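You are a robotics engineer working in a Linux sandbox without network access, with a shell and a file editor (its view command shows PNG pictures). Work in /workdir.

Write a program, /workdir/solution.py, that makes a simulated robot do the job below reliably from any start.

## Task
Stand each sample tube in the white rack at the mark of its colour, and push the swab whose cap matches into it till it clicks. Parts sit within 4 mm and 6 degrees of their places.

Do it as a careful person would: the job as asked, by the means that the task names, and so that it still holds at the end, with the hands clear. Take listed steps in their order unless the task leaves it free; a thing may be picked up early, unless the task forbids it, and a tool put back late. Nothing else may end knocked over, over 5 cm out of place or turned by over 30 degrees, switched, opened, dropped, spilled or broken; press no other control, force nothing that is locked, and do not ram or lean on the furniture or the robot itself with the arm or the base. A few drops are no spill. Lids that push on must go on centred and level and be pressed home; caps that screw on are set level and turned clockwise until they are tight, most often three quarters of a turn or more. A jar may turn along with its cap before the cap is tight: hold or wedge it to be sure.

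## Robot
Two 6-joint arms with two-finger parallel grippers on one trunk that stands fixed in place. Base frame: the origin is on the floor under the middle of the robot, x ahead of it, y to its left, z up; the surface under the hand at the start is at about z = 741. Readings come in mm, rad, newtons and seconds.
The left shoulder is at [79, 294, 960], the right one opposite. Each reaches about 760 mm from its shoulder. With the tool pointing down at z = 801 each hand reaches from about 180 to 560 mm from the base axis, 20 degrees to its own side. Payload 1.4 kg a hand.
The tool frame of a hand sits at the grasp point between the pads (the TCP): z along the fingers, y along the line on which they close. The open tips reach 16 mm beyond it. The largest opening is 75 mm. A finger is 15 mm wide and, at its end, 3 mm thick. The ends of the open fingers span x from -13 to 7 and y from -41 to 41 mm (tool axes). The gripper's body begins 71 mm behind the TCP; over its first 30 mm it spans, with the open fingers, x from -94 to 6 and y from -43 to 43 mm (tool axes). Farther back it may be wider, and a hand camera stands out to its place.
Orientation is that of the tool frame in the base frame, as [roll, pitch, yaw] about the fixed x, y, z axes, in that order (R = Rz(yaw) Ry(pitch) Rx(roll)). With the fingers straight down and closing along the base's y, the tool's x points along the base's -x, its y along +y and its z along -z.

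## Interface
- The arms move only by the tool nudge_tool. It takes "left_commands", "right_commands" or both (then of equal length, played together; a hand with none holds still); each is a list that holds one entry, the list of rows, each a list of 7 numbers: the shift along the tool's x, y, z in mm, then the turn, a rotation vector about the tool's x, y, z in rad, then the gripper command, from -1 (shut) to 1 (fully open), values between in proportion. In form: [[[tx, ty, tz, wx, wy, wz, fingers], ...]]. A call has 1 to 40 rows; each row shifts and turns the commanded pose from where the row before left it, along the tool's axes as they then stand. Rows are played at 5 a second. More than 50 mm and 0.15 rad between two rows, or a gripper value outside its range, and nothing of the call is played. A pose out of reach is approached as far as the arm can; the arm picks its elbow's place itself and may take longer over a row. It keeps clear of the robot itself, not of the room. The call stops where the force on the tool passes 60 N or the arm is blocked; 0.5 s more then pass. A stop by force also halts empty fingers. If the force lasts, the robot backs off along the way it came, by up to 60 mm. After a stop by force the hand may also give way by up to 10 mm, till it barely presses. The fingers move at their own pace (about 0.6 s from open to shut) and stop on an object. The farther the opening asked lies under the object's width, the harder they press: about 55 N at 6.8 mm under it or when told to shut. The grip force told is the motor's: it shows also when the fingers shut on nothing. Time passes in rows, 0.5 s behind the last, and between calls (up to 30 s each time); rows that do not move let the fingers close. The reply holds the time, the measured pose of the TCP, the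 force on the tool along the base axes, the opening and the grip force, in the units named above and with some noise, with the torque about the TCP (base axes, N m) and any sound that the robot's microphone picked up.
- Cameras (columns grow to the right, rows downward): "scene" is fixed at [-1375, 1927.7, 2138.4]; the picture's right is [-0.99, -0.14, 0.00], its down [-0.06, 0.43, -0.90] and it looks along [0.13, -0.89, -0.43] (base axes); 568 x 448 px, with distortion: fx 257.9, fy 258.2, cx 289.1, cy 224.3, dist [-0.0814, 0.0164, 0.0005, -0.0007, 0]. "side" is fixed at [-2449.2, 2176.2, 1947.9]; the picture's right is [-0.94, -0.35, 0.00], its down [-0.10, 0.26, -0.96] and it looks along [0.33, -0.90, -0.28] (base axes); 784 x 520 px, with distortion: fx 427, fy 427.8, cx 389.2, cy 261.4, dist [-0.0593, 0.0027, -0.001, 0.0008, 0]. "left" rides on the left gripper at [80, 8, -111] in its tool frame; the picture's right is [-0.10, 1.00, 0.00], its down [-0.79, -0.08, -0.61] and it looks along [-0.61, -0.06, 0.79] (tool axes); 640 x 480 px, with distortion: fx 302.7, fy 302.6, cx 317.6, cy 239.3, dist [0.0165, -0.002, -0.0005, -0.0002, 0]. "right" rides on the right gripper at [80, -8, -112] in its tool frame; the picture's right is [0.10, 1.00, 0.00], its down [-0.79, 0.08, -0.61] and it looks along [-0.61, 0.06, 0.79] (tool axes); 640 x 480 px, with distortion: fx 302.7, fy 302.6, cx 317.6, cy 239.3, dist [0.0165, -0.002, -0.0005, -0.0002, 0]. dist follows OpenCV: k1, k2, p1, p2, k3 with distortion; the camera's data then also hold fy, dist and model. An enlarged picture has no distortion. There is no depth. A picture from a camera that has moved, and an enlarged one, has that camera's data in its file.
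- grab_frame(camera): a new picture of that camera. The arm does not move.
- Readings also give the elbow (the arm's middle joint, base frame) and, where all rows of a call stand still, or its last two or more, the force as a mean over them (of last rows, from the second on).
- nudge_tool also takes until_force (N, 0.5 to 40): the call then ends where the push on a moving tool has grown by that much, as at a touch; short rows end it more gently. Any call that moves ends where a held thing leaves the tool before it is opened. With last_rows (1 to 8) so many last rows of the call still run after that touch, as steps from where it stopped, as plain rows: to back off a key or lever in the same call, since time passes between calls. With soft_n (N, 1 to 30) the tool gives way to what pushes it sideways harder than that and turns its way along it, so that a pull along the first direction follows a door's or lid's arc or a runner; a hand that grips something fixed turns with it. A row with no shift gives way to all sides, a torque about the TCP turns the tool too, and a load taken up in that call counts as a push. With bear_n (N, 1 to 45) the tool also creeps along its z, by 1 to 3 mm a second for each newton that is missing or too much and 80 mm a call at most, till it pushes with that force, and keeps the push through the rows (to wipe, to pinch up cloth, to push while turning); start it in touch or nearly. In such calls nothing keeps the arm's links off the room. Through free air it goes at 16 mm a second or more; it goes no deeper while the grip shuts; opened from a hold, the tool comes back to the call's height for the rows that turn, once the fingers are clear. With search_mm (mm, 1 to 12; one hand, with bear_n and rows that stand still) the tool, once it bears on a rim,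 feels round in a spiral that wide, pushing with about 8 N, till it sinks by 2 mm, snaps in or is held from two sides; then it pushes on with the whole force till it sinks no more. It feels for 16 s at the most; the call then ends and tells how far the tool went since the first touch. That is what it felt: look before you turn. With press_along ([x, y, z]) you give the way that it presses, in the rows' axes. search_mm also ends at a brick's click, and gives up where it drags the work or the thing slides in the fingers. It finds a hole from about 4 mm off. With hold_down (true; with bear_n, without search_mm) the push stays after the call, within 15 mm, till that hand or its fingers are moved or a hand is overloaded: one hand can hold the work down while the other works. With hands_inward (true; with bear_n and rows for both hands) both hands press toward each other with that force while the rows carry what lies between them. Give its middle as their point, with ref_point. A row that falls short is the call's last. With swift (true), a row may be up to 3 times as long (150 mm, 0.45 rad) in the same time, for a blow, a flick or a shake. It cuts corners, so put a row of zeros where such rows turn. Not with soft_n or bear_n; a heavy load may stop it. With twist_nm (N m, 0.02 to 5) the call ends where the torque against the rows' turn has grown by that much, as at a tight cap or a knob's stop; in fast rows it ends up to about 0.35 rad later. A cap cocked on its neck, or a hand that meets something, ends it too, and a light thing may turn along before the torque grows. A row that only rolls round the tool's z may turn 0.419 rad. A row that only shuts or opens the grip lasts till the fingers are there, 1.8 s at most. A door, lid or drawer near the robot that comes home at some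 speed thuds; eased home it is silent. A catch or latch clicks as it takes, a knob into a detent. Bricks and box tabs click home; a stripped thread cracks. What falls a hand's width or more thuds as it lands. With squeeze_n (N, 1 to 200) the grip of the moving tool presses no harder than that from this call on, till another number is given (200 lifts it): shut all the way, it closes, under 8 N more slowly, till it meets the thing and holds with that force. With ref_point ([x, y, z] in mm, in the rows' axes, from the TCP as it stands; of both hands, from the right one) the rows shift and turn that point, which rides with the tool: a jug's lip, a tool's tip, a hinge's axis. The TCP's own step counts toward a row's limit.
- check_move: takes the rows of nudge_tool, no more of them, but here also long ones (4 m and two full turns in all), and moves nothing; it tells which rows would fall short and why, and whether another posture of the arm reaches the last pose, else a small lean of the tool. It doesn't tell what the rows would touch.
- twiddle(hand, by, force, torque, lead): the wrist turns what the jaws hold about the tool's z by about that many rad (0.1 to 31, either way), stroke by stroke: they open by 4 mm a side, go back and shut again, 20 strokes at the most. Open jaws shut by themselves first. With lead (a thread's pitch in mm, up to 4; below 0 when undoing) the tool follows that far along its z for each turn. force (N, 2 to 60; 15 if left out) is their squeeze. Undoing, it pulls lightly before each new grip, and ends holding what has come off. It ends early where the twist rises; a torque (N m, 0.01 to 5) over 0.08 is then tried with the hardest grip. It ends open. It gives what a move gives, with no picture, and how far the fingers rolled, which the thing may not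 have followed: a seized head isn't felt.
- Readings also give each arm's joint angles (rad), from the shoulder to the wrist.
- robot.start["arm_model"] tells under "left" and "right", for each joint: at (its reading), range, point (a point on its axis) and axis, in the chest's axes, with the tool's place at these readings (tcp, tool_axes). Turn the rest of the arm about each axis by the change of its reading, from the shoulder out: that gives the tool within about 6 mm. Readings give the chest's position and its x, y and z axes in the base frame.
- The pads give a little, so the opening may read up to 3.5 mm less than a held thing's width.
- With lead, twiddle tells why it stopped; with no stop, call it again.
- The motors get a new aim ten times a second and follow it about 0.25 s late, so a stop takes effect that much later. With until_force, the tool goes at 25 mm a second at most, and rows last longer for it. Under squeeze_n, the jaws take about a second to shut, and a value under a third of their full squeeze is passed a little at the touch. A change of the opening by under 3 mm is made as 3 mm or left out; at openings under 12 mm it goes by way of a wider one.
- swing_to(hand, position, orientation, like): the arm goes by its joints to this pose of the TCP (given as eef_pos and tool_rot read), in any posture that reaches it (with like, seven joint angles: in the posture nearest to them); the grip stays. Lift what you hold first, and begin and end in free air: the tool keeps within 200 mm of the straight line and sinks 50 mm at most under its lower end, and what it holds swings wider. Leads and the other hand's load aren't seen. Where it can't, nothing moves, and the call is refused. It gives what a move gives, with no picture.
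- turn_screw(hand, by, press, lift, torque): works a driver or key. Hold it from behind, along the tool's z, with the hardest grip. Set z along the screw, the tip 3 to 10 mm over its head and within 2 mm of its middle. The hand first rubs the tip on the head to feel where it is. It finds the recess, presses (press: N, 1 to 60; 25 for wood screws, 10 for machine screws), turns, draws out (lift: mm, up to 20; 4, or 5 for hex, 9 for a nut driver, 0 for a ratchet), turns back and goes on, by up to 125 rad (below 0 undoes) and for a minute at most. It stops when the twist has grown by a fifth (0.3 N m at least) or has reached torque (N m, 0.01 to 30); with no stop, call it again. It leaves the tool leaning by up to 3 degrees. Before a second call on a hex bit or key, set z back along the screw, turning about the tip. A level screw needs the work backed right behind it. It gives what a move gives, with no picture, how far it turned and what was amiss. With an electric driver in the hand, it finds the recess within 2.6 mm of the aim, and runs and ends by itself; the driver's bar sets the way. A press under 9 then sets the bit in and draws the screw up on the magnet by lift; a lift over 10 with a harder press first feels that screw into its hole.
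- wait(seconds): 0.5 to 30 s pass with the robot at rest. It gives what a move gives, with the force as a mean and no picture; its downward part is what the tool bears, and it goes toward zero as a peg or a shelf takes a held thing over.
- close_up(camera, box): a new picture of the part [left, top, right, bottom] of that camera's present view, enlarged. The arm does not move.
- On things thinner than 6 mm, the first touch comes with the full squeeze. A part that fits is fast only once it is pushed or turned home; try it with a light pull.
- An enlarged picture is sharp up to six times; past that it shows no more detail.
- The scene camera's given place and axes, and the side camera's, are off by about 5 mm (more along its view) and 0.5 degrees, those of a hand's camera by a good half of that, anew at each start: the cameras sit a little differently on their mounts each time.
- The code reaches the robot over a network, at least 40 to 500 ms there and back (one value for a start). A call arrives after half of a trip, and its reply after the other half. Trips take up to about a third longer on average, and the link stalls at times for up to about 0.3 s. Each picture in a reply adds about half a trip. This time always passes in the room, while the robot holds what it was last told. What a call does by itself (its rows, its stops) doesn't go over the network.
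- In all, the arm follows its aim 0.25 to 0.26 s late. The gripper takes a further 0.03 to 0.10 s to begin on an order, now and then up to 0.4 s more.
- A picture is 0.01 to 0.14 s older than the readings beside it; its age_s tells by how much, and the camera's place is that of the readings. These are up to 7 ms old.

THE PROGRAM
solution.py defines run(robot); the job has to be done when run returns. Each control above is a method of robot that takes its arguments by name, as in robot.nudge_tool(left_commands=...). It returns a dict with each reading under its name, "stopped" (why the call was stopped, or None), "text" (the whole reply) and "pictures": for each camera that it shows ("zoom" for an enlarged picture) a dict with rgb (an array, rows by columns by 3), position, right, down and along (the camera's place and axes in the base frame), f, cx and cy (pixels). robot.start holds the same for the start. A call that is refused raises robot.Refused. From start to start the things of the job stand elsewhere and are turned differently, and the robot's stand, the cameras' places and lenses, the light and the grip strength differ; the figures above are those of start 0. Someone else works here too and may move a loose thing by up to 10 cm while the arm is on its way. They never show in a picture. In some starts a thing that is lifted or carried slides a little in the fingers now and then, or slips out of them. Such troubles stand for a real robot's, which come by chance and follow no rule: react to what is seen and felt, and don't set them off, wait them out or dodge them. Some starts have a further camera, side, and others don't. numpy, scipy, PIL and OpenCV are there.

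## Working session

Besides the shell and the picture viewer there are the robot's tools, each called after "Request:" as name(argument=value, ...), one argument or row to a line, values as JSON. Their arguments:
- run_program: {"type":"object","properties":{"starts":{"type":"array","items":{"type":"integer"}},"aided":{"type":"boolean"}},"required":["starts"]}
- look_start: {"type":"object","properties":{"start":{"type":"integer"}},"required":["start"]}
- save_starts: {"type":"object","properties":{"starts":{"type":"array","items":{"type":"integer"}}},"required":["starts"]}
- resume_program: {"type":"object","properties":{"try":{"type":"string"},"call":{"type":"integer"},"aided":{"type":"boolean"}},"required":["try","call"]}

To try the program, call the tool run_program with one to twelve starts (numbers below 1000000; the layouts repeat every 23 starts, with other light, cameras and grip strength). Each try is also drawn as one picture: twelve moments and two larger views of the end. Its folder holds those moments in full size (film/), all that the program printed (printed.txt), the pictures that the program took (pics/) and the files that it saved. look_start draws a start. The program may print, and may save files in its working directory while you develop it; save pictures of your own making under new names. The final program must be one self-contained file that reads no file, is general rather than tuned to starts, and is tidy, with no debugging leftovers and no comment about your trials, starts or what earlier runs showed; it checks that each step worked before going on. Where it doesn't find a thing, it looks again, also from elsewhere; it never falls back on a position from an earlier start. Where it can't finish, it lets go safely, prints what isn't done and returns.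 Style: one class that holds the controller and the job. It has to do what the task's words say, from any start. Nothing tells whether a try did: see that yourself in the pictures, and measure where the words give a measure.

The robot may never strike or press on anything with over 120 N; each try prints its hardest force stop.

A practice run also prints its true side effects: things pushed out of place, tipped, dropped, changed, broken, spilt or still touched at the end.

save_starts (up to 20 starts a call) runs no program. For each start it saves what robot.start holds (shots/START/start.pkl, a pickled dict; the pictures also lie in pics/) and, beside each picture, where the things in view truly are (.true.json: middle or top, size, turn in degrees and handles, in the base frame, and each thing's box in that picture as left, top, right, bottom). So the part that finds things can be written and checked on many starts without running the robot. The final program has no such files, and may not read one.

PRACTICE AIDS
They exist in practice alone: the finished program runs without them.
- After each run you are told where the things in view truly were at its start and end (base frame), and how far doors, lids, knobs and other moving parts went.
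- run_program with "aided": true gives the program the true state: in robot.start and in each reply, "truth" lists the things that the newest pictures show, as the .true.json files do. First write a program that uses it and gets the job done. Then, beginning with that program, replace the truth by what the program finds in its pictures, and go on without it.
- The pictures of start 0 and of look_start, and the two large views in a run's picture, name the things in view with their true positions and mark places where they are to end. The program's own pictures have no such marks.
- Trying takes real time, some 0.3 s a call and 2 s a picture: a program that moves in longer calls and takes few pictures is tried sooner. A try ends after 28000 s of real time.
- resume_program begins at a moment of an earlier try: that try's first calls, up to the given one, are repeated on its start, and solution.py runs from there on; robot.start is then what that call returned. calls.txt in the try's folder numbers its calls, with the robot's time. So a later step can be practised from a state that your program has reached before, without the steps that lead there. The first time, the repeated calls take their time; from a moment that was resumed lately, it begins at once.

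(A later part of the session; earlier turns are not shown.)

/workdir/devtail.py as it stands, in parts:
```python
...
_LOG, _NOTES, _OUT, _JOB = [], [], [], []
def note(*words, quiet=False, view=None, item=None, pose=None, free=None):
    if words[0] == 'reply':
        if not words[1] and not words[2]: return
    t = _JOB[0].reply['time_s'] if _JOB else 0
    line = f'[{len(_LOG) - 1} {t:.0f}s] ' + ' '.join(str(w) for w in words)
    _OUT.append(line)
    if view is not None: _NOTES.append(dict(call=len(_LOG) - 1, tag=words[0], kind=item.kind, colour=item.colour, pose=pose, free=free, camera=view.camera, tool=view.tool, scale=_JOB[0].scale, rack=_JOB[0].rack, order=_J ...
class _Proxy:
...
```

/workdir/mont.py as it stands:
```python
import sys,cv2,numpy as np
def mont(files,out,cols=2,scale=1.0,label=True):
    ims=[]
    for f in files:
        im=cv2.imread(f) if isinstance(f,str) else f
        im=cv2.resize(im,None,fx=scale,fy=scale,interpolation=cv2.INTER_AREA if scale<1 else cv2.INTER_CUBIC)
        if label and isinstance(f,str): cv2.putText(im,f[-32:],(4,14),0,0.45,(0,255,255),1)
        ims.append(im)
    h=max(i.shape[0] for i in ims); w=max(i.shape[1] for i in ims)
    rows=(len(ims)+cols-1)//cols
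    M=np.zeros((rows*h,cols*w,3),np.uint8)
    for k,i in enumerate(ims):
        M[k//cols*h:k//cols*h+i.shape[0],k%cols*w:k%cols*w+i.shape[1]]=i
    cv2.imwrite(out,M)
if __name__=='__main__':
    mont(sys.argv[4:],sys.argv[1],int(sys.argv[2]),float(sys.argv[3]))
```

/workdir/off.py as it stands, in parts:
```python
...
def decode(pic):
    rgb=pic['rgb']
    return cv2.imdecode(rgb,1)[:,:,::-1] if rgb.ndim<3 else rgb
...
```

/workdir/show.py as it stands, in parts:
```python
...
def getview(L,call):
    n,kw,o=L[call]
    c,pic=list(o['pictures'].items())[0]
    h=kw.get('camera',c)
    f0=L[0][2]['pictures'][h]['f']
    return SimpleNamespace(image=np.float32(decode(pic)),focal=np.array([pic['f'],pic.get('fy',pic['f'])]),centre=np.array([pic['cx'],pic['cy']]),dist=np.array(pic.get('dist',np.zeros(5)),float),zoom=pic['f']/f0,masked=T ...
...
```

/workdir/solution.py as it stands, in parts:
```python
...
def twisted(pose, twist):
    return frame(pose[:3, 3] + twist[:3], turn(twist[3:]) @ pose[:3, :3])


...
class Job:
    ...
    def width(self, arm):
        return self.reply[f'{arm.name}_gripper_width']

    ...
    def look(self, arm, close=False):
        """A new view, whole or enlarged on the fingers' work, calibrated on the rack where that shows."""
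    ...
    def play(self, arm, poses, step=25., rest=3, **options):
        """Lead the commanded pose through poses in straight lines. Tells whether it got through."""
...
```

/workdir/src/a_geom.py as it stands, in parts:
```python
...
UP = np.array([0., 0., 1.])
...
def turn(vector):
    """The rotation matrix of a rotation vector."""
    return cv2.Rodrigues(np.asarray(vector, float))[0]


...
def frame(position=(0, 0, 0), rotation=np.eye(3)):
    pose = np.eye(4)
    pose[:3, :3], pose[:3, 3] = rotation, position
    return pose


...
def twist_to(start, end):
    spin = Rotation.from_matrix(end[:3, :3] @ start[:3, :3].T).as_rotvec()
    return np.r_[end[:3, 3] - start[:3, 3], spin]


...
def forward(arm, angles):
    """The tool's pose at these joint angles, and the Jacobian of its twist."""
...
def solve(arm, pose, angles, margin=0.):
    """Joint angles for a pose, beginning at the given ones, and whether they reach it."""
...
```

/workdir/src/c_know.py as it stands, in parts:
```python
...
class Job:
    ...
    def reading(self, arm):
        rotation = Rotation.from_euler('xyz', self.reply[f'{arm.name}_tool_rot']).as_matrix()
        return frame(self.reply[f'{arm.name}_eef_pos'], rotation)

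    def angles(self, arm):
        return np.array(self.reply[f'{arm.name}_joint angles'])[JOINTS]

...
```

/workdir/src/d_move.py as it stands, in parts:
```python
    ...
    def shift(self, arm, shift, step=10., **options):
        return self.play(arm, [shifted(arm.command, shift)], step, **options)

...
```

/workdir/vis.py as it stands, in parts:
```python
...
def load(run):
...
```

View /workdir/tmp/s.png

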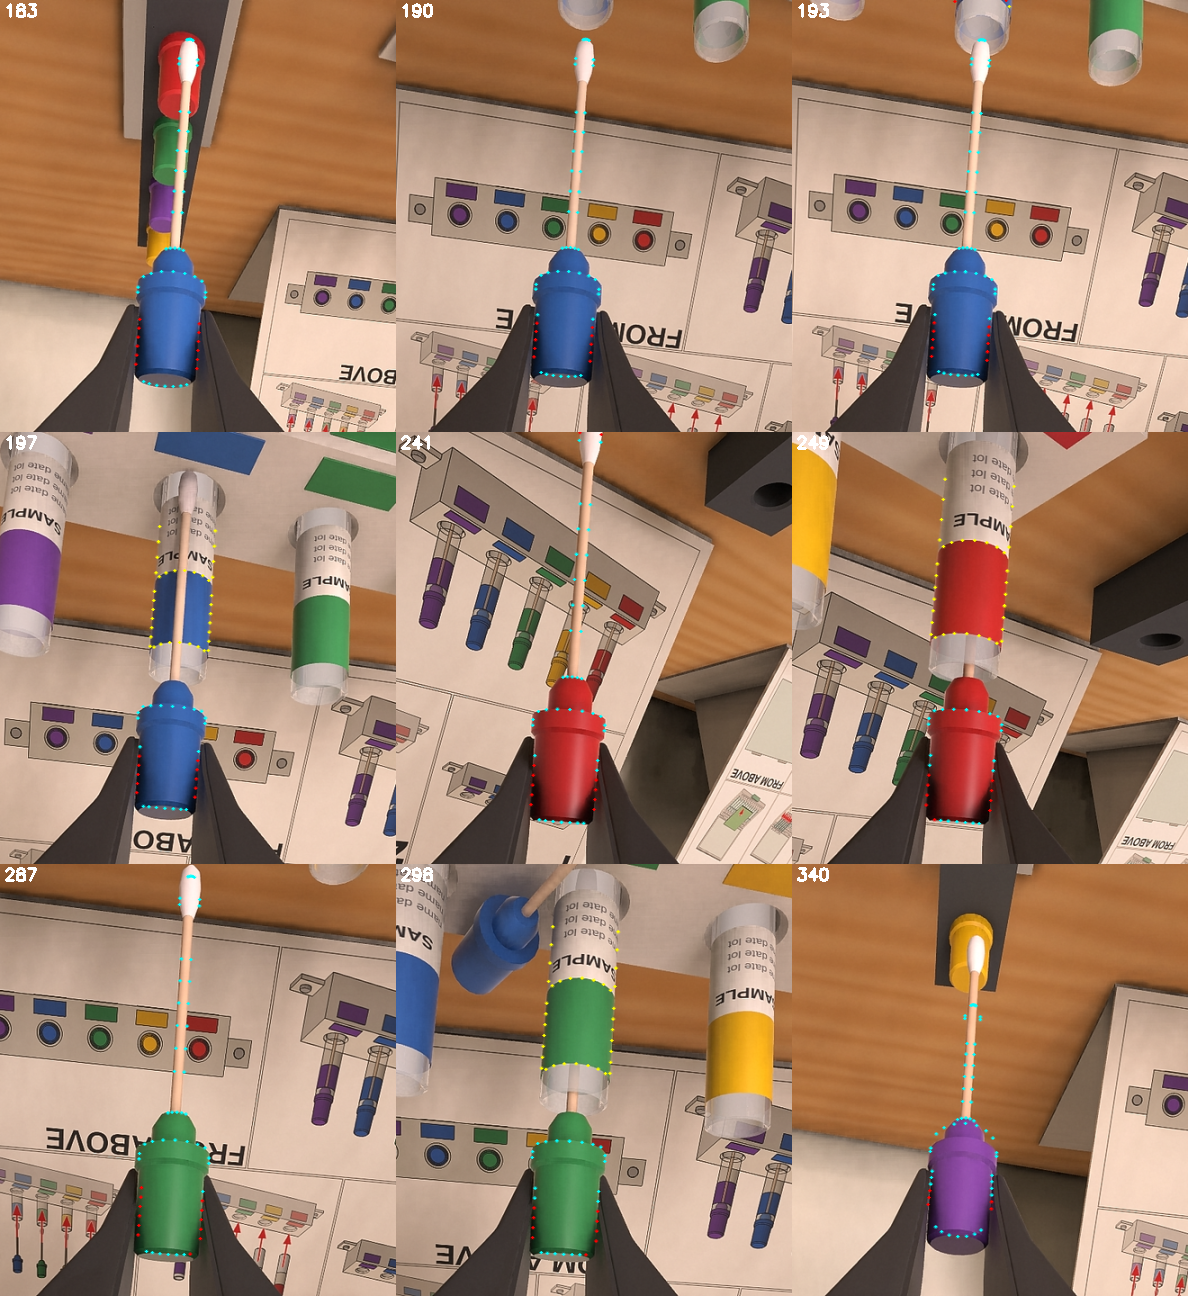

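```bash
cd /workdir && cat > t19.py <<'EOF'
exec(open('off.py').read())
class R: pass
for run in ['009_start50','009_start47']:
    L=pickle.load(open(f'runs/{run}/log.pkl','rb'))
    r=R(); r.start=L[0][2]; job=Job(r)
    for arm in job.arms:
        cmd=arm.command; D=[]; ok=True; seg=0
        for i,(n,kw,o) in enumerate(L):
            if n!='nudge_tool' or arm.name+'_commands' not in kw: continue
            job.reply=o
            for row in kw[arm.name+'_commands'][0]: cmd=cmd@frame(row[:3],turn(row[3:6]))
            if 'stopped in row' in o['text']: ok=False
            if not ok: break
            q=job.angles(arm); P,J=forward(arm,q)
            dq=np.linalg.solve(J,twist_to(job.reading(arm),cmd))
            W=np.r_[o[arm.name+'_ft_force'],np.array(o[arm.name+'_torque'])*1000]
            tau=-J.T@W/1000
            D.append(np.r_[i,dq,tau])
        D=np.array(D); print(run,arm.name,len(D))
        for j in range(6):
            A=np.c_[D[:,1+j],np.ones(len(D))]; c=np.linalg.lstsq(A,D[:,7+j],rcond=None)[0]
            print('  j',j,'K',c.round(2),'res',(D[:,7+j]-A@c).std().round(3),'tau sd',D[:,7+j].std().round(2),'max',np.abs(D[:,7+j]).max().round(2),'dq med abs',np.median(np.abs(D[:,1+j])).round(4))
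        if arm.name=='right' and run.endswith('50'):
            np.set_printoptions(precision=3)
            for d in D:
                if 247<=d[0]<=263 or 212<=d[0]<=218: print(int(d[0]),d[1:7],d[7:].round(2))
EOF
python t19.py; python - <<'EOF'
import pickle
L=pickle.load(open('/workdir/runs/009_start50/log.pkl','rb'))
print(L[263][2]['text'])
EOF
cat /workdir/runs/009_start50/calls.txt | sed -n '260,266p'
```

```text
009_start50 left 25
  j 0 K [-4.14  0.08] res 0.181 tau sd 0.18 max 0.47 dq med abs 0.0024
  j 1 K [26.23 -0.04] res 0.554 tau sd 0.57 max 1.22 dq med abs 0.0017
  j 2 K [28.96  0.18] res 0.9 tau sd 0.93 max 1.69 dq med abs 0.0049
  j 3 K [-0.09  0.07] res 0.627 tau sd 0.63 max 1.36 dq med abs 0.0067
  j 4 K [-2.02 -0.01] res 0.089 tau sd 0.09 max 0.23 dq med abs 0.0072
  j 5 K [ 3.73 -0.01] res 0.063 tau sd 0.07 max 0.16 dq med abs 0.0046
009_start50 right 146
  j 0 K [ 3.8  -0.26] res 0.598 tau sd 0.6 max 3.01 dq med abs 0.0112
  j 1 K [204.26   4.03] res 2.999 tau sd 4.11 max 18.32 dq med abs 0.0106
  j 2 K [26.17 -0.23] res 1.436 tau sd 1.52 max 3.6 dq med abs 0.033
  j 3 K [-4.6  -0.02] res 0.891 tau sd 0.9 max 2.45 dq med abs 0.0149
  j 4 K [15.07  0.08] res 0.17 tau sd 0.5 max 2.13 dq med abs 0.0112
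  j 5 K [6.   0.01] res 0.075 tau sd 0.11 max 0.33 dq med abs 0.0092
212 [ 0.011  0.016  0.033 -0.005 -0.117  0.037] [-1.15 12.29  0.22 -0.93 -1.82  0.33]
214 [ 0.009  0.019  0.035 -0.01  -0.12   0.038] [-1.25 13.47  0.8  -0.79 -1.88  0.28]
215 [ 0.009  0.021  0.039 -0.017 -0.125  0.037] [-1.85 15.64  2.16 -0.23 -1.93  0.3 ]
216 [ 0.008  0.025  0.034 -0.009 -0.127  0.042] [-2.19 16.78  3.47  0.42 -1.89  0.28]
217 [ 0.006  0.026  0.038 -0.014 -0.136  0.041] [-2.12 16.66  2.17 -0.29 -2.13  0.32]
218 [ 0.005  0.028  0.04  -0.018 -0.14   0.042] [-3.01 18.32  3.11  0.14 -2.05  0.29]
247 [ 0.014 -0.018  0.054 -0.038 -0.01   0.009] [ 0.54  1.22  0.73  0.21 -0.24  0.06]
248 [ 0.013 -0.018  0.053 -0.037 -0.01   0.009] [-0.33  1.29  0.71  0.16  0.02  0.03]
250 [ 0.012 -0.015  0.046 -0.033 -0.01   0.008] [-0.54  1.41  1.3   0.68  0.11  0.  ]
251 [ 0.012 -0.015  0.048 -0.033 -0.01   0.009] [-0.36  1.42  0.81  0.21  0.03  0.06]
252 [ 0.012 -0.012  0.039 -0.031 -0.01   0.008] [-0.28  0.98  0.76  0.32  0.03  0.05]
253 [ 0.012 -0.01   0.034 -0.027 -0.009  0.009] [ 0.35  1.24  1.07  0.52 -0.14  0.07]
254 [ 0.013 -0.01   0.038 -0.03  -0.011  0.008] [ 0.25  0.08 -0.95 -0.91 -0.17  0.07]
255 [ 0.013 -0.011  0.039 -0.022 -0.011  0.008] [-0.38  0.98  0.18 -0.21  0.03  0.04]
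256 [ 0.013 -0.011  0.046 -0.025 -0.011  0.008] [-0.14  0.95 -0.11 -0.47 -0.06  0.08]
257 [ 0.013 -0.012  0.049 -0.018 -0.012  0.008] [-0.12  0.97 -1.06 -1.32 -0.13  0.08]
258 [ 0.013 -0.01   0.051 -0.022 -0.012  0.008] [-0.28  3.71  1.4  -0.09 -0.06  0.06]
259 [ 0.013 -0.005  0.045 -0.015 -0.012  0.008] [-0.17  5.77  3.46  1.   -0.05  0.05]
260 [ 0.013 -0.001  0.038 -0.006 -0.014  0.008] [-0.56  6.38  3.46  0.81  0.04 -0.04]
261 [ 0.012 -0.001  0.045 -0.014 -0.013  0.008] [ 0.23  6.22  3.18  0.61 -0.19  0.1 ]
262 [ 0.014  0.002  0.041 -0.004 -0.012  0.009] [ 0.14  7.08  3.6   0.69 -0.2   0.11]
263 [ 0.013  0.003  0.043 -0.004 -0.014  0.008] [-0.09  7.34  3.29  0.45 -0.16  0.07]
009_start47 left 22
  j 0 K [39.31  0.04] res 0.211 tau sd 0.23 max 0.55 dq med abs 0.0009
  j 1 K [109.15   0.12] res 0.492 tau sd 0.64 max 1.25 dq med abs 0.0028
  j 2 K [-62.01   0.15] res 1.03 tau sd 1.07 max 1.84 dq med abs 0.0025
  j 3 K [11.65  0.  ] res 0.607 tau sd 0.62 max 1.37 dq med abs 0.0089
  j 4 K [-0.82 -0.  ] res 0.096 tau sd 0.1 max 0.2 dq med abs 0.0052
  j 5 K [9.35 0.01] res 0.03 tau sd 0.05 max 0.12 dq med abs 0.003
009_start47 right 69
  j 0 K [ 9.54 -0.  ] res 0.221 tau sd 0.23 max 0.78 dq med abs 0.012
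  j 1 K [203.07   2.89] res 2.68 tau sd 3.23 max 10.86 dq med abs 0.0086
  j 2 K [124.26  -0.68] res 1.612 tau sd 2.15 max 5.61 dq med abs 0.0071
  j 3 K [ 7.22 -0.34] res 1.078 tau sd 1.1 max 2.47 dq med abs 0.0123
  j 4 K [5.91 0.02] res 0.102 tau sd 0.11 max 0.3 dq med abs 0.0024
  j 5 K [4.27 0.02] res 0.077 tau sd 0.08 max 0.16 dq med abs 0.0034
time_s: 411.4
left_eef_pos: [285.6, 336.1, 990.7]
left_tool_rot: [-3.14, 0.487, -3.072]
left_ft_force: [1.0, -0.9, 1.8]
left_torque: [0.05, -0.05, 0.02]
left_gripper_width: 29.0
left_finger_force: 0.1
left_joint angles: [-0.18, -0.454, 0.0, 2.159, 0.951, 1.517, -0.098]
left_elbow: [-33.9, 283.1, 1197.2]
right_eef_pos: [495.0, 168.7, 862.7]
right_tool_rot: [-3.091, 0.893, -2.41]
right_ft_force: [-5.1, -5.4, 13.5]
right_torque: [-0.17, 0.25, 0.05]
right_gripper_width: 15.4
right_finger_force: 51.0
right_joint angles: [0.855, 0.967, 0.0, 1.093, 0.197, 1.717, 0.079]
right_elbow: [216.0, -121.1, 1110.0]
right joints allow a turn about the tool's z of: [1.92, -2.094]
chest position: [-0.4, -0.2, 960.0]
chest axes: [[1.0, 0.0, 0.0003], [0.0, 1.0, 0.0002], [-0.0003, -0.0002, 1.0]]
260 408.3 s nudge_tool
261 409.4 s nudge_tool
262 410.4 s nudge_tool
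263 411.4 s nudge_tool
264 411.7 s close_up
265 413.3 s nudge_tool
266 414.9 s nudge_tool
```

```bash
cd /workdir && head -20 e7.py && head -5 runs/008_start0/solution.py && cat > t20.py <<'EOF'
exec(open('off.py').read())
class R: pass
run='009_start50'
L=pickle.load(open(f'runs/{run}/log.pkl','rb'))
r=R(); r.start=L[0][2]; job=Job(r)
arm=job.arms[1]; cmd=arm.command
for i,(n,kw,o) in enumerate(L):
    if n!='nudge_tool' or arm.name+'_commands' not in kw: continue
    job.reply=o
    rows=kw[arm.name+'_commands'][0]
    for row in rows: cmd=cmd@frame(row[:3],turn(row[3:6]))
    if i<250 and (len(rows)>6 or i>218): print(i,len(rows),twist_to(job.reading(arm),cmd)*[1,1,1,57,57,57],job.reading(arm)[:3,3],[l[:150] for l in o['text'].split('\n') if not l.startswith(('left_', 'right_', 'time', 'chest', 'left joints', 'right joints'))])
EOF
python t20.py
```

```text
OFF={'left':np.radians([-0.64,1.28,-1.08,1.95,-0.99,-2.79]),'right':np.radians([1,-0.81,1.37,-1.78,1.59,-1.79])}
def run(robot):
    d=Dev(robot)
    def tm(h,p,R,dp=(0,0,0),**kw):
        q,e=d.K[h].ik(np.array(p,float),R,d.qc[h]); p1,R1=d.K[h].fk(q-OFF[h])
        return d.move(h,np.array(p)+dp,R1,hold=5,**kw)
    def shot(h,*z):
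        d.call('grab_frame',camera=h)
        for b in z: d.call('close_up',camera=h,box=b)
    def side(h,X,w):
        t,C=d.campose(h); p,R=pose(d.last,h); q=joints(d.last,h); _,R=d.K[h].fk(q+OFF[h]); Y=(np.array(X)-p-R@t)@(R@C); u,v=Y[:2]/Y[2]*303+[318,239]
        u=float(np.clip(u,w/2,640-w/2)); v=float(np.clip(v,w*3/8,480-w*3/8)); print(u,v)
        d.call('close_up',camera=h,box=[u-w/2,v-w*3/8,u+w/2,v+w*3/8])
    try:
        tm('left',[329,359,900],ori(0,25),g=0)
        tm('left',[329,359,828],ori(0,25),(1,0.5,4),step=15)
        o=d.move('left',*d.cmd['left'],g=-1,hold=7,squeeze_n=30)
        o=tm('left',[329,359,950],ori(0,25),(1,0.5,4),step=10)
        tm('right',[320,-192,920],ori(0,25),g=0)
        tm('right',[320,-192,849],ori(0,25),(-3,-1,0),step=15); shot('right',[160,20,480,260])
QUIET=1
import numpy as np
from scipy.spatial.transform import Rotation as Rot
np.set_printoptions(precision=2, suppress=True, linewidth=170)
J=[0,1,3,4,5,6]
4 11 [ 2.6   0.1   0.6   0.1  -0.43 -0.55] [ 267.4 -340.1  984.4] []
17 14 [ 3.6  -0.5   1.7   0.27 -0.68 -0.63] [ 316.4 -149.5  973.3] []
20 18 [ 2.44  0.97 -1.49 -0.42 -0.46  0.41] [490.4   8.3 843. ] []
23 12 [-1.05 -0.25  2.81 -0.02  0.09  0.61] [391.9  38.4 975.3] []
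26 23 [-1.95 -0.57  0.52  0.08  0.53  0.62] [ 268.  -343.4  984.5] []
174 16 [-0.98  0.32  3.08 -0.12 -0.2   1.17] [ 440.8 -202.3  891.8] []
178 11 [-2.96  3.71 -1.69  0.06  0.13  1.4 ] [ 442.1 -201.5  855. ] []
181 7 [-2.68  3.52 -0.85  0.09  0.02  1.23] [ 441.  -200.7  852. ] []
182 19 [-5.18  4.22  2.14 -0.09  0.62  1.34] [ 443.5 -201.4  969.9] []
185 16 [-5.66  3.82  3.22  0.46 -0.43 -0.01] [504.4  20.5 958.2] []
194 21 [-4.72  4.13 -2.61  0.45 -0.49  0.59] [487.8  20.5 893.3] []
220 5 [-19.74  16.32 -24.86   3.1    5.8    5.63] [498.   22.8 876.1] []
221 4 [-9.24  1.72 -6.36  0.14  1.23  0.72] [487.5  37.4 857.6] []
222 8 [-8.54  3.22  1.44  0.63  0.73  0.75] [486.8  35.9 885.8] []
224 1 [-10.35   0.16   1.4   -0.4    0.59   0.85] [497.1  35.7 903.2] []
225 15 [-9.01  3.08 -3.32 -0.11  0.91  1.4 ] [ 493.5 -191.5  894.5] []
227 4 [-7.98  2.74 -2.79 -0.07  0.71  1.54] [ 484.6 -189.2  887.9] []
228 11 [-4.18  3.6  -1.5   0.13 -0.07  1.38] [ 481.9 -190.2  850.1] []
230 3 [-1.88  3.32  0.25  0.15 -0.36  1.36] [ 486.8 -188.   846.7] []
231 3 [-5.49  2.15 -2.99 -0.12  0.39  1.32] [ 492.3 -186.9  851.5] []
232 3 [-3.87  2.75 -0.97  0.12 -0.25  1.48] [ 487.5 -188.8  846.7] []
233 3 [-4.53  3.03 -1.22 -0.04  0.12  1.49] [ 489.5 -188.5  848.5] []
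234 7 [-4.03  2.03 -0.92  0.2   0.13  1.18] [ 489.  -187.5  848.2] []
235 19 [-5.43  3.23  0.08 -0.05  0.65  1.21] [ 490.4 -188.7  969.5] []
237 1 [-2.8   1.6  -1.6   0.02  0.19  0.37] [ 493.2 -190.3  971.1] []
238 21 [-8.6   4.34  3.14  0.76  0.01  0.75] [499.2 159.6 953.7] []
239 4 [-10.61   4.62   4.14   1.3    0.11   0.82] [492.6 163.9 955.7] []
240 3 [-9.09  4.5   3.57  1.22  0.03  0.75] [489.4 164.9 957.2] []
242 4 [-8.91  5.26  2.27  1.22  0.03  0.87] [490.8 164.2 950.2] []
243 3 [-9.05  4.65 -0.93  0.89  0.27  0.79] [491.  165.6 952.3] []
244 3 [-8.79  4.13  1.95  1.14  0.11  0.75] [490.3 165.3 946.7] []
245 3 [-9.48  4.14  2.79  0.97  0.19  0.78] [491.3 165.2 947.6] []
247 21 [-10.18   4.74  -4.65   0.64   0.43   0.87] [492.  164.6 885.8] []
248 4 [-9.83  4.04 -4.6   0.64  0.43  0.82] [490.2 164.5 876.3] []
```

```bash
cd /workdir && cat > mkexp.py <<'EOF'
import sys,pickle,glob,base64,zlib
run,exp=sys.argv[1:3]
L=pickle.load(open(f'runs/{run}/log.pkl','rb')); s=dict(L[0][2]); s['pictures']={c:{k:v for k,v in p.items() if k!='rgb'} for c,p in s['pictures'].items()}
blob=base64.b64encode(zlib.compress(pickle.dumps(s))).decode()
src=''.join(open(f).read() for f in sorted(glob.glob('src/*.py')))+open('devtail.py').read()
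src+=f'''
import base64 as _b,zlib as _z
_S=_pickle.loads(_z.decompress(_b.b64decode({blob!r})))
{open(exp).read()}
def run(robot):
    try:
        job=Job(SimpleNamespace(start=_S)); job.robot=_Proxy(robot); job.reply=robot.start; _JOB.append(job)
        for a in job.arms: a.command=job.reading(a); a.opening=job.width(a) if job.reply[a.name+'_finger_force']<5 else 0.
        experiment(job)
    except Exception:
        print(_traceback.format_exc()[-600:])
    finally:
        _pickle.dump(_LOG, open('log.pkl', 'wb')); _pickle.dump(_NOTES, open('notes.pkl', 'wb')); open('notes.txt', 'w').write('\\n'.join(_OUT) + '\\n')
'''
open('solution.py','w').write(src)
EOF
cat > x1.py <<'EOF'
def experiment(job):
    arm=job.arms[1]; goal=job.reading(arm); c0=arm.command
    for k in range(45):
        t=twist_to(job.reading(arm),goal); z=-t[2]; t[2]=0
        t=0.6*t; t[2]=-1.5
        job.play(arm,[twisted(arm.command,t)],8,2)
        F=job.reply['right_mean force']
        note('p',k,twist_to(goal,job.reading(arm))*[1,1,1,57,57,57],twist_to(c0,arm.command)*[1,1,1,57,57,57],F,job.reply['right_torque'],job.width(arm))
        if k%5==4: job.look(arm,True)
        if F[2]>45 or job.clicked: break
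    job.look(arm,True)
EOF
python mkexp.py 009_start50 x1.py
```

```text
(no output)
```

Request:
resume_program(
  try="009_start50",
  call=248,
)

```text
start 50: the program ran to its end; ended at 455 s after 55 calls; force stops 0; side effects: sample swab red is still touched; picture: runs/010_start50/film.png
truly, at the start (base frame, mm): red banded tube middle [480.0, 308.0, 799.0], turned -73.0 degrees; yellow banded tube middle [358.0, 271.0, 799.0], turned -73.0 degrees; green banded tube middle [521.0, 321.0, 799.0], turned -73.0 degrees; blue banded tube middle [399.0, 283.0, 799.0], turned -73.0 degrees; purple banded tube middle [440.0, 296.0, 799.0], turned -73.0 degrees; red capped swab middle [482.0, -190.0, 808.0], turned -76.0 degrees; yellow capped swab middle [606.0, -161.0, 808.0], turned -76.0 degrees; green capped swab middle [523.0, -180.0, 808.0], turned -76.0 degrees; blue capped swab middle [441.0, -200.0, 808.0], turned -76.0 degrees; purple capped swab middle [565.0, -171.0, 808.0], turned -76.0 degrees; grey tube block middle [440.0, 296.0, 764.0], turned -73.0 degrees; teal swab middle [484.0, 475.0, 764.0], turned 6.0 degrees; swab stand middle [523.0, -180.0, 791.0], turned -76.0 degrees; teal swab middle [482.0, 499.0, 764.0], turned 6.0 degrees; label card middle [334.0, 546.0, 779.0], turned -84.0 degrees; label block middle [349.0, 548.0, 763.0], turned -84.0 degrees
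truly, at the end (base frame, mm): red banded tube middle [488.0, 163.0, 800.0], turned -76.0 degrees; yellow banded tube middle [492.0, 116.0, 800.0], turned -77.0 degrees; green banded tube middle [496.0, 71.0, 800.0], turned -83.0 degrees; blue banded tube middle [501.0, 26.0, 800.0], turned -69.0 degrees; purple banded tube middle [506.0, -20.0, 800.0], turned -81.0 degrees; red capped swab middle [490.0, 165.0, 820.0], turned -51.0 degrees; yellow capped swab middle [608.0, -160.0, 808.0], turned -76.0 degrees; green capped swab middle [525.0, -180.0, 808.0], turned -76.0 degrees; blue capped swab middle [477.0, 59.0, 800.0], turned -106.0 degrees; purple capped swab middle [567.0, -170.0, 808.0], turned -76.0 degrees; grey tube block middle [440.0, 296.0, 764.0], turned -73.0 degrees; sample swab leaflet middle [728.0, 184.0, 883.0], turned -79.0 degrees; label card middle [334.0, 546.0, 779.0], turned -84.0 degrees; label block middle [349.0, 548.0, 763.0], turned -84.0 degrees; teal swab middle [484.0, 475.0, 764.0], turned 6.0 degrees; teal swab middle [482.0, 499.0, 764.0], turned 6.0 degrees
```

```bash
cd /workdir && cut -c1-200 runs/010_start50/notes.txt; python - <<'EOF'
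import pickle
L=pickle.load(open('/workdir/runs/010_start50/log.pkl','rb'))
print([i for i,l in enumerate(L) if l[2]['pictures']])
EOF
```

```text
[1 398s] p 0 [-0.6  -0.3  -2.2  -0.08  0.08  0.06] [ 0.   0.  -1.5  0.   0.   0. ] [0.65, 0.85, 1.9] [-0.09, 0.02, 0.03] 15.4
[2 399s] p 1 [-0.5 -0.3 -3.9  0.   0.   0. ] [ 0.36  0.18 -3.    0.05 -0.05 -0.03] [-1.01, -1.23, 1.85] [-0.06, -0.01, 0.05] 15.4
[3 400s] p 2 [-0.5   0.3  -3.9   0.08 -0.08  0.  ] [ 0.66  0.36 -4.5   0.05 -0.05 -0.03] [-0.19, -0.69, 1.77] [-0.1, 0.04, -0.01] 15.4
[4 402s] p 3 [ 0.1  -0.5  -6.2   0.08 -0.08 -0.06] [ 0.96  0.18 -6.    0.    0.   -0.03] [-0.31, -0.07, 1.98] [-0.03, 0.0, -0.02] 15.4
[5 403s] p 4 [-0.3  -0.5  -8.2  -0.08  0.08  0.  ] [ 0.9   0.48 -7.5  -0.05  0.05 -0.  ] [-1.31, -2.04, 1.45] [-0.1, 0.0, -0.01] 15.4
[7 404s] p 5 [  1.3   -0.1  -10.2   -0.     0.    -0.06] [ 1.08  0.78 -9.    0.    0.   -0.  ] [-4.16, -4.66, 1.01] [-0.11, 0.0, 0.01] 15.4
[8 406s] p 6 [  1.     1.7  -10.2    0.37  -0.35  -0.07] [  0.3    0.84 -10.5    0.     0.     0.03] [1.47, 1.92, 1.95] [-0.12, 0.03, 0.0] 15.4
[9 407s] p 7 [  2.2    2.7  -10.1    0.81  -0.73  -0.04] [ -0.3   -0.18 -12.    -0.22   0.21   0.08] [2.51, 3.18, 2.84] [-0.1, 0.06, 0.05] 15.4
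[10 408s] p 8 [  2.1    2.8  -10.5    0.78  -0.75   0.03] [ -1.62  -1.8  -13.5   -0.71   0.65   0.1 ] [-1.06, -1.26, 3.63] [-0.06, 0.11, 0.02] 15.4
[11 409s] p 9 [  2.4    2.2  -10.6    0.81  -0.73  -0.04] [ -2.88  -3.48 -15.    -1.18   1.1    0.08] [3.07, 3.5, 4.75] [-0.12, 0.1, 0.05] 15.4
[13 411s] p 10 [  0.4    0.9  -10.8    0.08  -0.08   0.  ] [ -4.32  -4.8  -16.5   -1.67   1.53   0.11] [-3.19, -3.81, 2.06] [0.03, -0.07, -0.02] 15.4
[14 412s] p 11 [ -0.1    1.3  -11.4    0.08  -0.08   0.11] [ -4.56  -5.34 -18.    -1.71   1.59   0.11] [0.28, 0.4, 4.19] [-0.05, 0.02, 0.0] 15.4
[15 413s] p 12 [  1.7    2.8  -11.2    0.71  -0.67   0.03] [ -4.5   -6.12 -19.5   -1.76   1.64   0.04] [2.97, 3.39, 6.21] [-0.06, 0.11, 0.03] 15.4
[16 414s] p 13 [  1.2    1.7  -11.6    0.46  -0.51  -0.  ] [ -5.52  -7.8  -21.    -2.18   2.04   0.02] [-2.33, -2.84, 4.27] [0.05, -0.02, 0.02] 15.4
[17 416s] p 14 [  2.     0.9  -11.7    0.58  -0.47  -0.04] [ -6.24  -8.82 -22.5   -2.46   2.34   0.02] [1.8, 1.73, 5.51] [-0.06, 0.0, 0.01] 15.4
[19 417s] p 15 [  1.6    0.3  -11.8    0.25  -0.16   0.03] [ -7.44  -9.36 -24.    -2.81   2.62   0.05] [-2.72, -2.9, 4.16] [0.01, -0.05, 0.0] 15.4
[20 418s] p 16 [  1.8    1.5  -12.     0.77  -0.68  -0.04] [ -8.4   -9.54 -25.5   -2.96   2.72   0.03] [2.58, 3.0, 7.65] [-0.05, 0.11, 0.03] 15.4
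[21 420s] p 17 [  0.8    1.5  -12.3    0.23  -0.25   0.06] [ -9.48 -10.44 -27.    -3.42   3.13   0.06] [-4.44, -4.77, 4.97] [0.03, -0.02, 0.05] 15.4
[22 421s] p 18 [  1.3    1.2  -12.4    0.27  -0.29  -0.06] [ -9.96 -11.34 -28.5   -3.56   3.28   0.02] [-0.92, -1.59, 6.91] [-0.05, 0.01, 0.03] 15.4
[23 422s] p 19 [  1.9    1.   -12.8    0.67  -0.62  -0.08] [-10.74 -12.06 -30.    -3.72   3.46   0.06] [1.84, 1.59, 9.66] [-0.09, 0.13, 0.04] 15.4
[25 424s] p 20 [  1.4    1.3  -13.2    0.22  -0.19   0.04] [-11.88 -12.66 -31.5   -4.12   3.83   0.11] [-4.35, -5.03, 7.4] [-0.01, -0.02, 0.0] 15.4
[26 425s] p 21 [  1.     1.6  -13.2    0.22  -0.19   0.04] [-12.72 -13.44 -33.    -4.25   3.94   0.08] [-1.52, -2.16, 8.61] [-0.06, 0.01, 0.02] 15.4
[27 426s] p 22 [  1.1    1.8  -13.2    0.59  -0.54  -0.03] [-13.32 -14.4  -34.5   -4.39   4.06   0.06] [1.81, 2.09, 10.51] [-0.12, 0.12, 0.05] 15.4
[28 428s] p 23 [  0.8    1.3  -13.4    0.27  -0.29   0.  ] [-13.98 -15.48 -36.    -4.74   4.38   0.07] [-3.86, -4.68, 7.97] [0.01, 0.03, 0.0] 15.4
[29 429s] p 24 [  1.8    1.1  -14.1    0.15  -0.17   0.06] [-14.46 -16.26 -37.5   -4.9    4.56   0.07] [-3.81, -4.33, 9.99] [-0.02, 0.06, 0.01] 15.4
[31 430s] p 25 [  1.6    1.5  -14.3    0.45  -0.44  -0.01] [-15.54 -16.92 -39.    -4.99   4.66   0.04] [0.11, 0.12, 13.38] [-0.15, 0.14, 0.03] 15.4
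[32 431s] p 26 [  1.6    2.   -14.     0.72  -0.73  -0.01] [-16.5  -17.82 -40.5   -5.26   4.92   0.05] [0.69, 0.62, 13.53] [-0.11, 0.14, 0.05] 15.4
[33 433s] p 27 [  1.3    1.2  -14.3    0.35  -0.38   0.06] [-17.46 -19.02 -42.    -5.7    5.36   0.06] [-3.38, -4.01, 10.99] [-0.04, 0.04, 0.02] 15.4
[34 434s] p 28 [  1.8    1.   -14.5    0.15  -0.17   0.06] [-18.24 -19.74 -43.5   -5.9    5.59   0.03] [-3.77, -4.44, 11.55] [-0.07, 0.04, 0.02] 15.4
[35 435s] p 29 [  1.3    1.7  -15.1    0.35  -0.38   0.  ] [-19.32 -20.34 -45.    -5.99   5.69  -0.01] [-0.37, -0.59, 15.0] [-0.08, 0.15, 0.09] 15.4
[37 437s] p 30 [  1.7    0.8  -15.5    0.35  -0.38  -0.06] [-20.1  -21.36 -46.5   -6.2    5.92  -0.01] [-2.95, -2.7, 14.22] [-0.08, 0.12, 0.01] 15.4
[38 438s] p 31 [  0.9    1.7  -15.5    0.54  -0.59  -0.  ] [-21.12 -21.84 -48.    -6.41   6.15   0.03] [0.04, -0.24, 15.92] [-0.14, 0.13, 0.08] 15.4
[39 439s] p 32 [  1.7    1.   -16.3    0.27  -0.29   0.  ] [-21.66 -22.86 -49.5   -6.73   6.5    0.03] [-3.92, -4.54, 14.74] [-0.07, 0.08, 0.06] 15.4
[40 440s] p 33 [  0.9    1.6  -16.4    0.35  -0.38   0.  ] [-22.68 -23.46 -51.    -6.89   6.68   0.03] [-1.26, -1.18, 17.61] [-0.24, 0.22, 0.06] 15.4
[41 442s] p 34 [  1.1    1.4  -16.6    0.46  -0.51  -0.  ] [-23.22 -24.42 -52.5   -7.1    6.9    0.04] [-1.16, -1.5, 17.74] [-0.15, 0.16, 0.06] 15.4
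[43 443s] p 35 [  1.     1.6  -16.8    0.42  -0.46   0.  ] [-23.88 -25.26 -54.    -7.38   7.21   0.04] [-3.79, -4.66, 16.4] [-0.07, 0.08, 0.04] 15.4
[44 444s] p 36 [  0.9    2.   -16.9    0.25  -0.39   0.03] [-24.48 -26.22 -55.5   -7.63   7.48   0.04] [-2.22, -2.53, 18.0] [-0.16, 0.15, 0.06] 15.4
[45 446s] p 37 [  1.9    1.5  -17.5    0.15  -0.17   0.  ] [-25.02 -27.42 -57.    -7.78   7.72   0.03] [-3.52, -4.19, 18.18] [-0.13, 0.1, 0.09] 15.4
[46 447s] p 38 [  1.5    1.4  -17.9    0.42  -0.46   0.  ] [-26.16 -28.32 -58.5   -7.87   7.82   0.03] [-1.56, -1.94, 19.54] [-0.2, 0.18, 0.06] 15.4
[47 448s] p 39 [  1.3    1.1  -18.4    0.42  -0.46   0.  ] [-27.06 -29.16 -60.    -8.13   8.1    0.03] [-1.64, -1.73, 19.78] [-0.18, 0.17, 0.08] 15.4
[49 450s] p 40 [  2.2    1.3  -17.9    0.46  -0.51  -0.06] [-27.84 -29.82 -61.5   -8.38   8.37   0.03] [-3.8, -4.42, 19.93] [-0.09, 0.13, 0.07] 15.4
[50 451s] p 41 [  1.3    1.8  -18.5    0.42  -0.46   0.06] [-29.16 -30.6  -63.    -8.66   8.68   0.07] [-2.51, -3.31, 19.47] [-0.1, 0.1, 0.06] 15.4
[51 452s] p 42 [  2.3    1.8  -18.8    0.15  -0.17   0.  ] [-29.94 -31.68 -64.5   -8.91   8.96   0.04] [-3.74, -4.58, 20.37] [-0.11, 0.1, 0.06] 15.4
[52 454s] p 43 [  0.5    1.2  -20.6    0.15  -0.17   0.  ] [-31.32 -32.76 -66.    -9.     9.06   0.04] [-1.43, -1.68, 20.83] [-0.19, 0.17, 0.07] 15.4
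[53 455s] p 44 [  0.5    0.8  -21.     0.39  -0.49  -0.04] [-31.62 -33.48 -67.5   -9.09   9.16   0.04] [-1.27, -1.85, 21.94] [-0.21, 0.18, 0.09] 15.4
[6, 12, 18, 24, 30, 36, 42, 48, 54, 55]
```

```bash
cd /workdir && sed -i "s/f0=L\[0\]\[2\]\['pictures'\]\[h\]\['f'\]/f0=L[0][2]['pictures'][h]['f'] if h in L[0][2]['pictures'] else 303/" show.py && python show.py 010_start50 "[6,12,18,24,30,36,42,48,54]" "crop=(230,0,400,480),cols=9,k=1"
```

```text
(no output)
```

View /workdir/tmp/s.png

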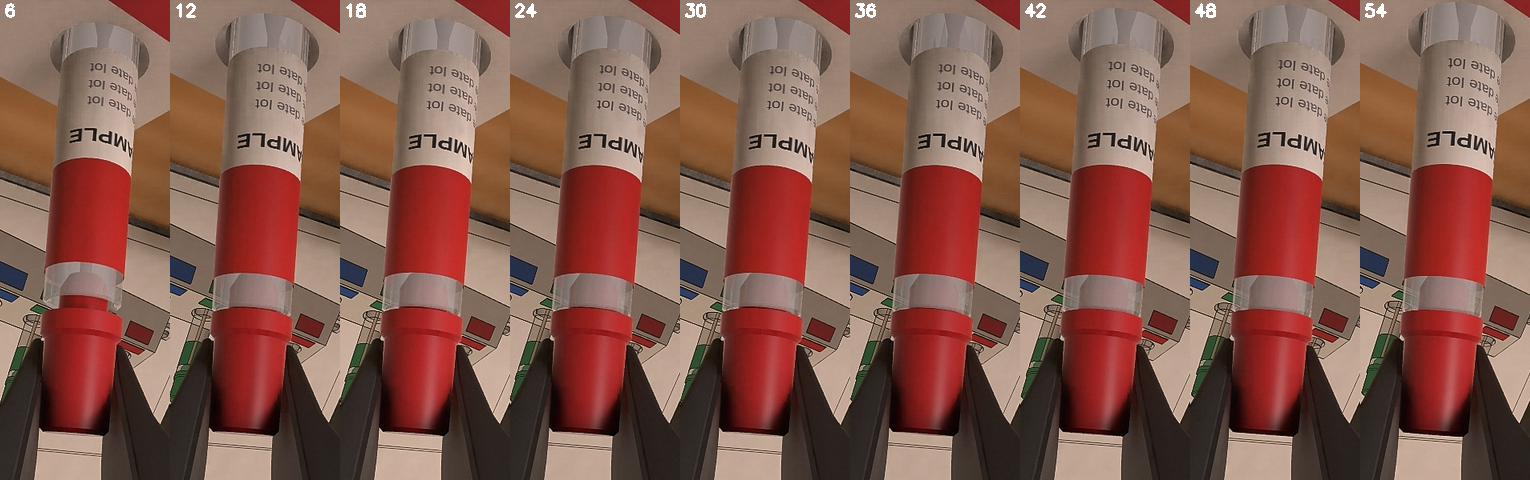

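```bash
cd /workdir && python - <<'EOF'
exec(open('show.py').read().split("if __name__")[0])
import glob
for run in ['010_start50','009_start50','009_start47']:
    L=pickle.load(open(f'/workdir/runs/{run}/log.pkl','rb'))
    keys=set(); 
    for i,(n,kw,o) in enumerate(L):
        keys|=set(o)
        for l in o['text'].split('\n'):
            if any(w in l.lower() for w in('sound','click','thud','heard','micro')): print(run,i,l)
    print(keys)
L=pickle.load(open(f'/workdir/runs/010_start50/log.pkl','rb'))
for c in [6,12,18,24,30,36,42,48,54]:
    v=getview(L,c); p=v.image[240:345,305:322].mean(1); g=p[:,1]; d=np.diff(g)
    a=d[:50].argmax(); b=50+d[50:].argmin()
    f=lambda i:i+0.5*(d[i-1]-d[i+1])/(d[i-1]-2*d[i]+d[i+1])
    print(c,round(f(a),1),round(f(b),1),round(f(b)-f(a),1))
EOF
python show.py 010_start50 "[12,24,36,54]" "crop=(260,250,370,350),cols=4,k=3.5,gain=1.3"
```

```text
{'text', 'left_tool_rot', 'right_tool_rot', 'left_torque', 'pictures', 'right_elbow', 'stopped', 'time_s', 'right_eef_pos', 'right_finger_force', '2.01 times; it has an f, cx and cy of its own', 'left_joint angles', 'right_mean force', 'left_elbow', 'chest axes', 'left_ft_force', 'left_mean force', 'chest position', 'left_finger_force', 'left_eef_pos', 'left_gripper_width', 'right_ft_force', 'right_joint angles', "right joints allow a turn about the tool's z of", 'arm_model', 'right_gripper_width', 'right_torque'}
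{'text', 'left_tool_rot', 'right_tool_rot', 'left_torque', 'pictures', 'right_elbow', 'stopped in row 6 (left hand)', 'stopped', 'time_s', 'right_eef_pos', 'right_finger_force', '2.01 times; it has an f, cx and cy of its own', 'left_joint angles', 'stopped in row 16 (left hand)', 'right_mean force', 'left_elbow', 'stopped in row 18 (left hand)', 'taken', 'chest axes', 'left_ft_force', 'left_mean force', 'chest position', 'left_finger_force', 'left_eef_pos', 'left_gripper_width', 'right_ft_force', 'right_joint angles', "right joints allow a turn about the tool's z of", 'stopped in row 17 (left hand)', 'arm_model', "left joints allow a turn about the tool's z of", 'right_gripper_width', 'right_torque'}
{'text', 'left_tool_rot', 'right_tool_rot', 'left_torque', 'pictures', 'right_elbow', 'stopped', 'time_s', 'right_eef_pos', 'right_finger_force', '2.01 times; it has an f, cx and cy of its own', 'left_joint angles', 'stopped in row 16 (left hand)', 'right_mean force', 'left_elbow', 'taken', 'chest axes', 'left_ft_force', 'left_mean force', 'chest position', 'stopped in row 15 (left hand)', 'left_finger_force', 'left_eef_pos', 'left_gripper_width', 'right_ft_force', 'right_joint angles', "right joints allow a turn about the tool's z of", 'arm_model', "left joints allow a turn about the tool's z of", 'right_gripper_width', 'right_torque'}
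6 21.1 54.5 33.4
12 32.4 66.1 33.6
18 32.0 65.8 33.8
24 32.8 66.2 33.4
30 32.2 66.0 33.8
36 33.3 67.0 33.7
42 34.2 68.1 33.9
48 34.9 69.0 34.1
54 35.4 69.7 34.3
```

View /workdir/tmp/s.png

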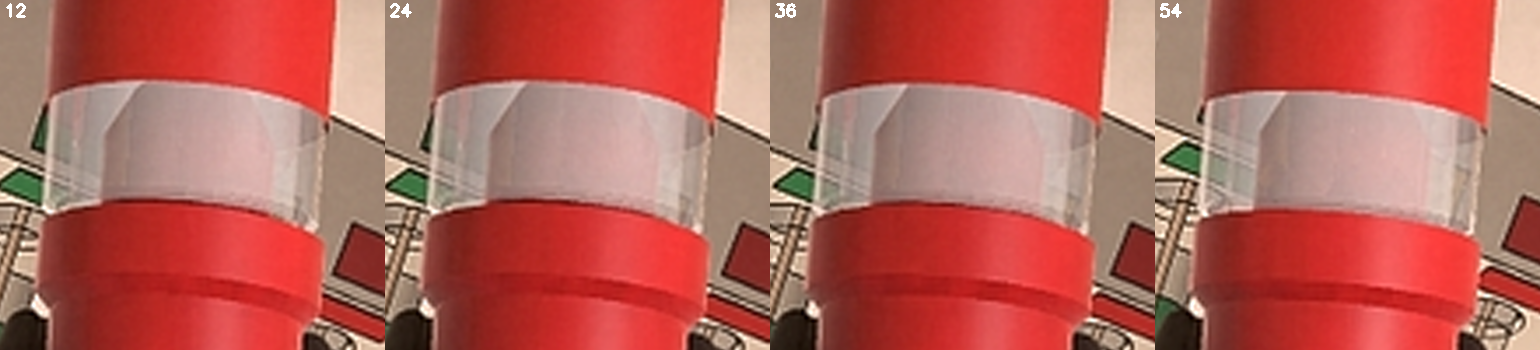

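```bash
cd /workdir && cat > t21.py <<'EOF'
exec(open('off.py').read())
class R: pass
L0=pickle.load(open(f'runs/009_start50/log.pkl','rb'))
L=pickle.load(open(f'runs/{sys.argv[1]}/log.pkl','rb'))
r=R(); r.start=L0[0][2]; job=Job(r); arm=job.arms[1]; job.reply=L[0][2]; cmd=job.reading(arm); D=[]
print(arm.points,arm.axes,arm.home[:3,3],arm.limits)
for i,(n,kw,o) in enumerate(L):
    if n!='nudge_tool': continue
    job.reply=o
    for row in kw[arm.name+'_commands'][0]: cmd=cmd@frame(row[:3],turn(row[3:6]))
    q=job.angles(arm); P,J=forward(arm,q)
    qc=solve(arm,cmd,q)[0]; qr=solve(arm,job.reading(arm),q)[0]
    W=np.r_[o[arm.name+'_mean force'],np.array(o[arm.name+'_torque'])*1000]
    D.append(np.r_[i,qc-qr,-J.T@W/1000])
D=np.array(D); np.set_printoptions(precision=3)
print(D[::6])
for j in range(6):
    A=np.c_[D[:,1+j],np.ones(len(D))]; c=np.linalg.lstsq(A,D[:,7+j],rcond=None)[0]
    print('  j',j,'K',c.round(2),'res',(D[:,7+j]-A@c).std().round(3),'tau sd',D[:,7+j].std().round(2))
EOF
python t21.py 010_start50
```

```text
[[  60.1 -299.8  919. ]
 [  78.5 -307.5  959.9]
 [ 102.1 -317.5 1222.7]
 [ 334.5 -415.3 1217.8]
 [ 370.5 -430.5 1143.6]
 [ 333.8 -415.4 1108.5]] [[ 0.    0.    1.  ]
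 [ 0.39  0.92  0.  ]
 [ 0.39  0.92  0.  ]
 [ 0.39  0.92  0.  ]
 [-0.92  0.39  0.01]
 [-0.01 -0.01 -1.  ]] [ 288.5 -415.7  978. ] [[-2.58  3.02]
 [-1.54  2.06]
 [ 0.03  3.05]
 [-1.54  1.54]
 [ 0.03  3.11]
 [-2.06  2.06]]
[[ 1.    -0.     0.001 -0.003  0.     0.001  0.    -0.093  1.174  0.927  0.407 -0.006  0.056]
 [ 8.    -0.     0.002 -0.007  0.014 -0.002 -0.001 -0.141  1.315  1.252  0.644 -0.002  0.037]
 [15.    -0.003  0.003 -0.007  0.063 -0.004 -0.    -0.105  4.135  3.457  1.681  0.034 -0.017]
 [22.    -0.001  0.01  -0.006  0.088 -0.004  0.001  0.228  4.028  2.253  0.647 -0.172  0.084]
 [29.     0.     0.01   0.007  0.104 -0.003  0.003  0.084  5.532  2.493  0.339 -0.185  0.044]
 [37.     0.001  0.017  0.006  0.137 -0.006  0.006 -0.218  8.206  4.511  1.244 -0.144  0.028]
 [44.    -0.003  0.025  0.004  0.166 -0.012  0.007 -0.005 10.515  6.075  1.841 -0.239  0.115]
 [51.    -0.     0.022  0.027  0.177 -0.013  0.01   0.176 11.778  6.432  1.763 -0.349  0.14 ]]
  j 0 K [-7.58  0.03] res 0.127 tau sd 0.13
  j 1 K [413.36   0.42] res 1.308 tau sd 3.95
  j 2 K [148.42   3.76] res 1.931 tau sd 2.45
  j 3 K [11.85 -0.17] res 0.635 tau sd 0.95
  j 4 K [18.01 -0.05] res 0.071 tau sd 0.11
  j 5 K [9.31 0.04] res 0.027 tau sd 0.04
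```

```bash
cd /workdir && cat > x1.py <<'EOF'
def experiment(job):
    arm=job.arms[1]; job.shift(arm,-UP*11,4); goal=job.reading(arm); c0=arm.command
    q0=solve(arm,c0,job.angles(arm))[0]; P,J=forward(arm,q0); K=np.array([300,300,300,14,14,8.])
    job.look(arm)
    for F in range(5,50,3):
        q=q0+J[:3].T@(-UP*F)/1000/K
        job.play(arm,[forward(arm,q)[0]],8,2)
        note('p',F,twist_to(goal,job.reading(arm))*[1,1,1,57,57,57],twist_to(c0,arm.command)*[1,1,1,57,57,57],job.reply['right_mean force'],job.reply['right_torque'],job.width(arm))
        if F%9==2: job.look(arm)
        if job.clicked: break
    job.look(arm)
    job.look(arm,True)
    job.play(arm,[forward(arm,q0+J[:3].T@(-UP*f)/1000/K)[0] for f in np.linspace(F,0,6)],15,3)
    job.look(arm,True)
EOF
python mkexp.py 009_start50 x1.py
```

```text
(no output)
```

Request:
resume_program(
  try="009_start50",
  call=248,
)

```text
start 50: the program ran to its end; ended at 428 s after 26 calls; force stops 0; side effects: sample swab red is still touched; picture: runs/011_start50/film.png
truly, at the start (base frame, mm): red banded tube middle [480.0, 308.0, 799.0], turned -73.0 degrees; yellow banded tube middle [358.0, 271.0, 799.0], turned -73.0 degrees; green banded tube middle [521.0, 321.0, 799.0], turned -73.0 degrees; blue banded tube middle [399.0, 283.0, 799.0], turned -73.0 degrees; purple banded tube middle [440.0, 296.0, 799.0], turned -73.0 degrees; red capped swab middle [482.0, -190.0, 808.0], turned -76.0 degrees; yellow capped swab middle [606.0, -161.0, 808.0], turned -76.0 degrees; green capped swab middle [523.0, -180.0, 808.0], turned -76.0 degrees; blue capped swab middle [441.0, -200.0, 808.0], turned -76.0 degrees; purple capped swab middle [565.0, -171.0, 808.0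], turned -76.0 degrees; grey tube block middle [440.0, 296.0, 764.0], turned -73.0 degrees; teal swab middle [484.0, 475.0, 764.0], turned 6.0 degrees; swab stand middle [523.0, -180.0, 791.0], turned -76.0 degrees; teal swab middle [482.0, 499.0, 764.0], turned 6.0 degrees; label card middle [334.0, 546.0, 779.0], turned -84.0 degrees; label block middle [349.0, 548.0, 763.0], turned -84.0 degrees
truly, at the end (base frame, mm): red banded tube middle [521.0, 201.0, 896.0], turned -78.0 degrees; yellow banded tube middle [492.0, 116.0, 800.0], turned -77.0 degrees; green banded tube middle [496.0, 71.0, 800.0], turned -83.0 degrees; blue banded tube middle [501.0, 26.0, 800.0], turned -69.0 degrees; purple banded tube middle [506.0, -20.0, 800.0], turned -81.0 degrees; red capped swab middle [520.0, 200.0, 915.0], turned -51.0 degrees; yellow capped swab middle [608.0, -160.0, 808.0], turned -76.0 degrees; green capped swab middle [525.0, -180.0, 808.0], turned -76.0 degrees; blue capped swab middle [477.0, 59.0, 800.0], turned -106.0 degrees; purple capped swab middle [567.0, -170.0, 808.0], turned -76.0 degrees; grey tube block middle [440.0, 296.0, 764.0], turned -73.0 degrees; sample swab leaflet middle [728.0, 184.0, 883.0], turned -79.0 degrees; label card middle [334.0, 546.0, 779.0], turned -84.0 degrees; label block middle [349.0, 548.0, 763.0], turned -84.0 degrees; teal swab middle [484.0, 475.0, 764.0], turned 6.0 degrees; teal swab middle [482.0, 499.0, 764.0], turned 6.0 degrees
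```

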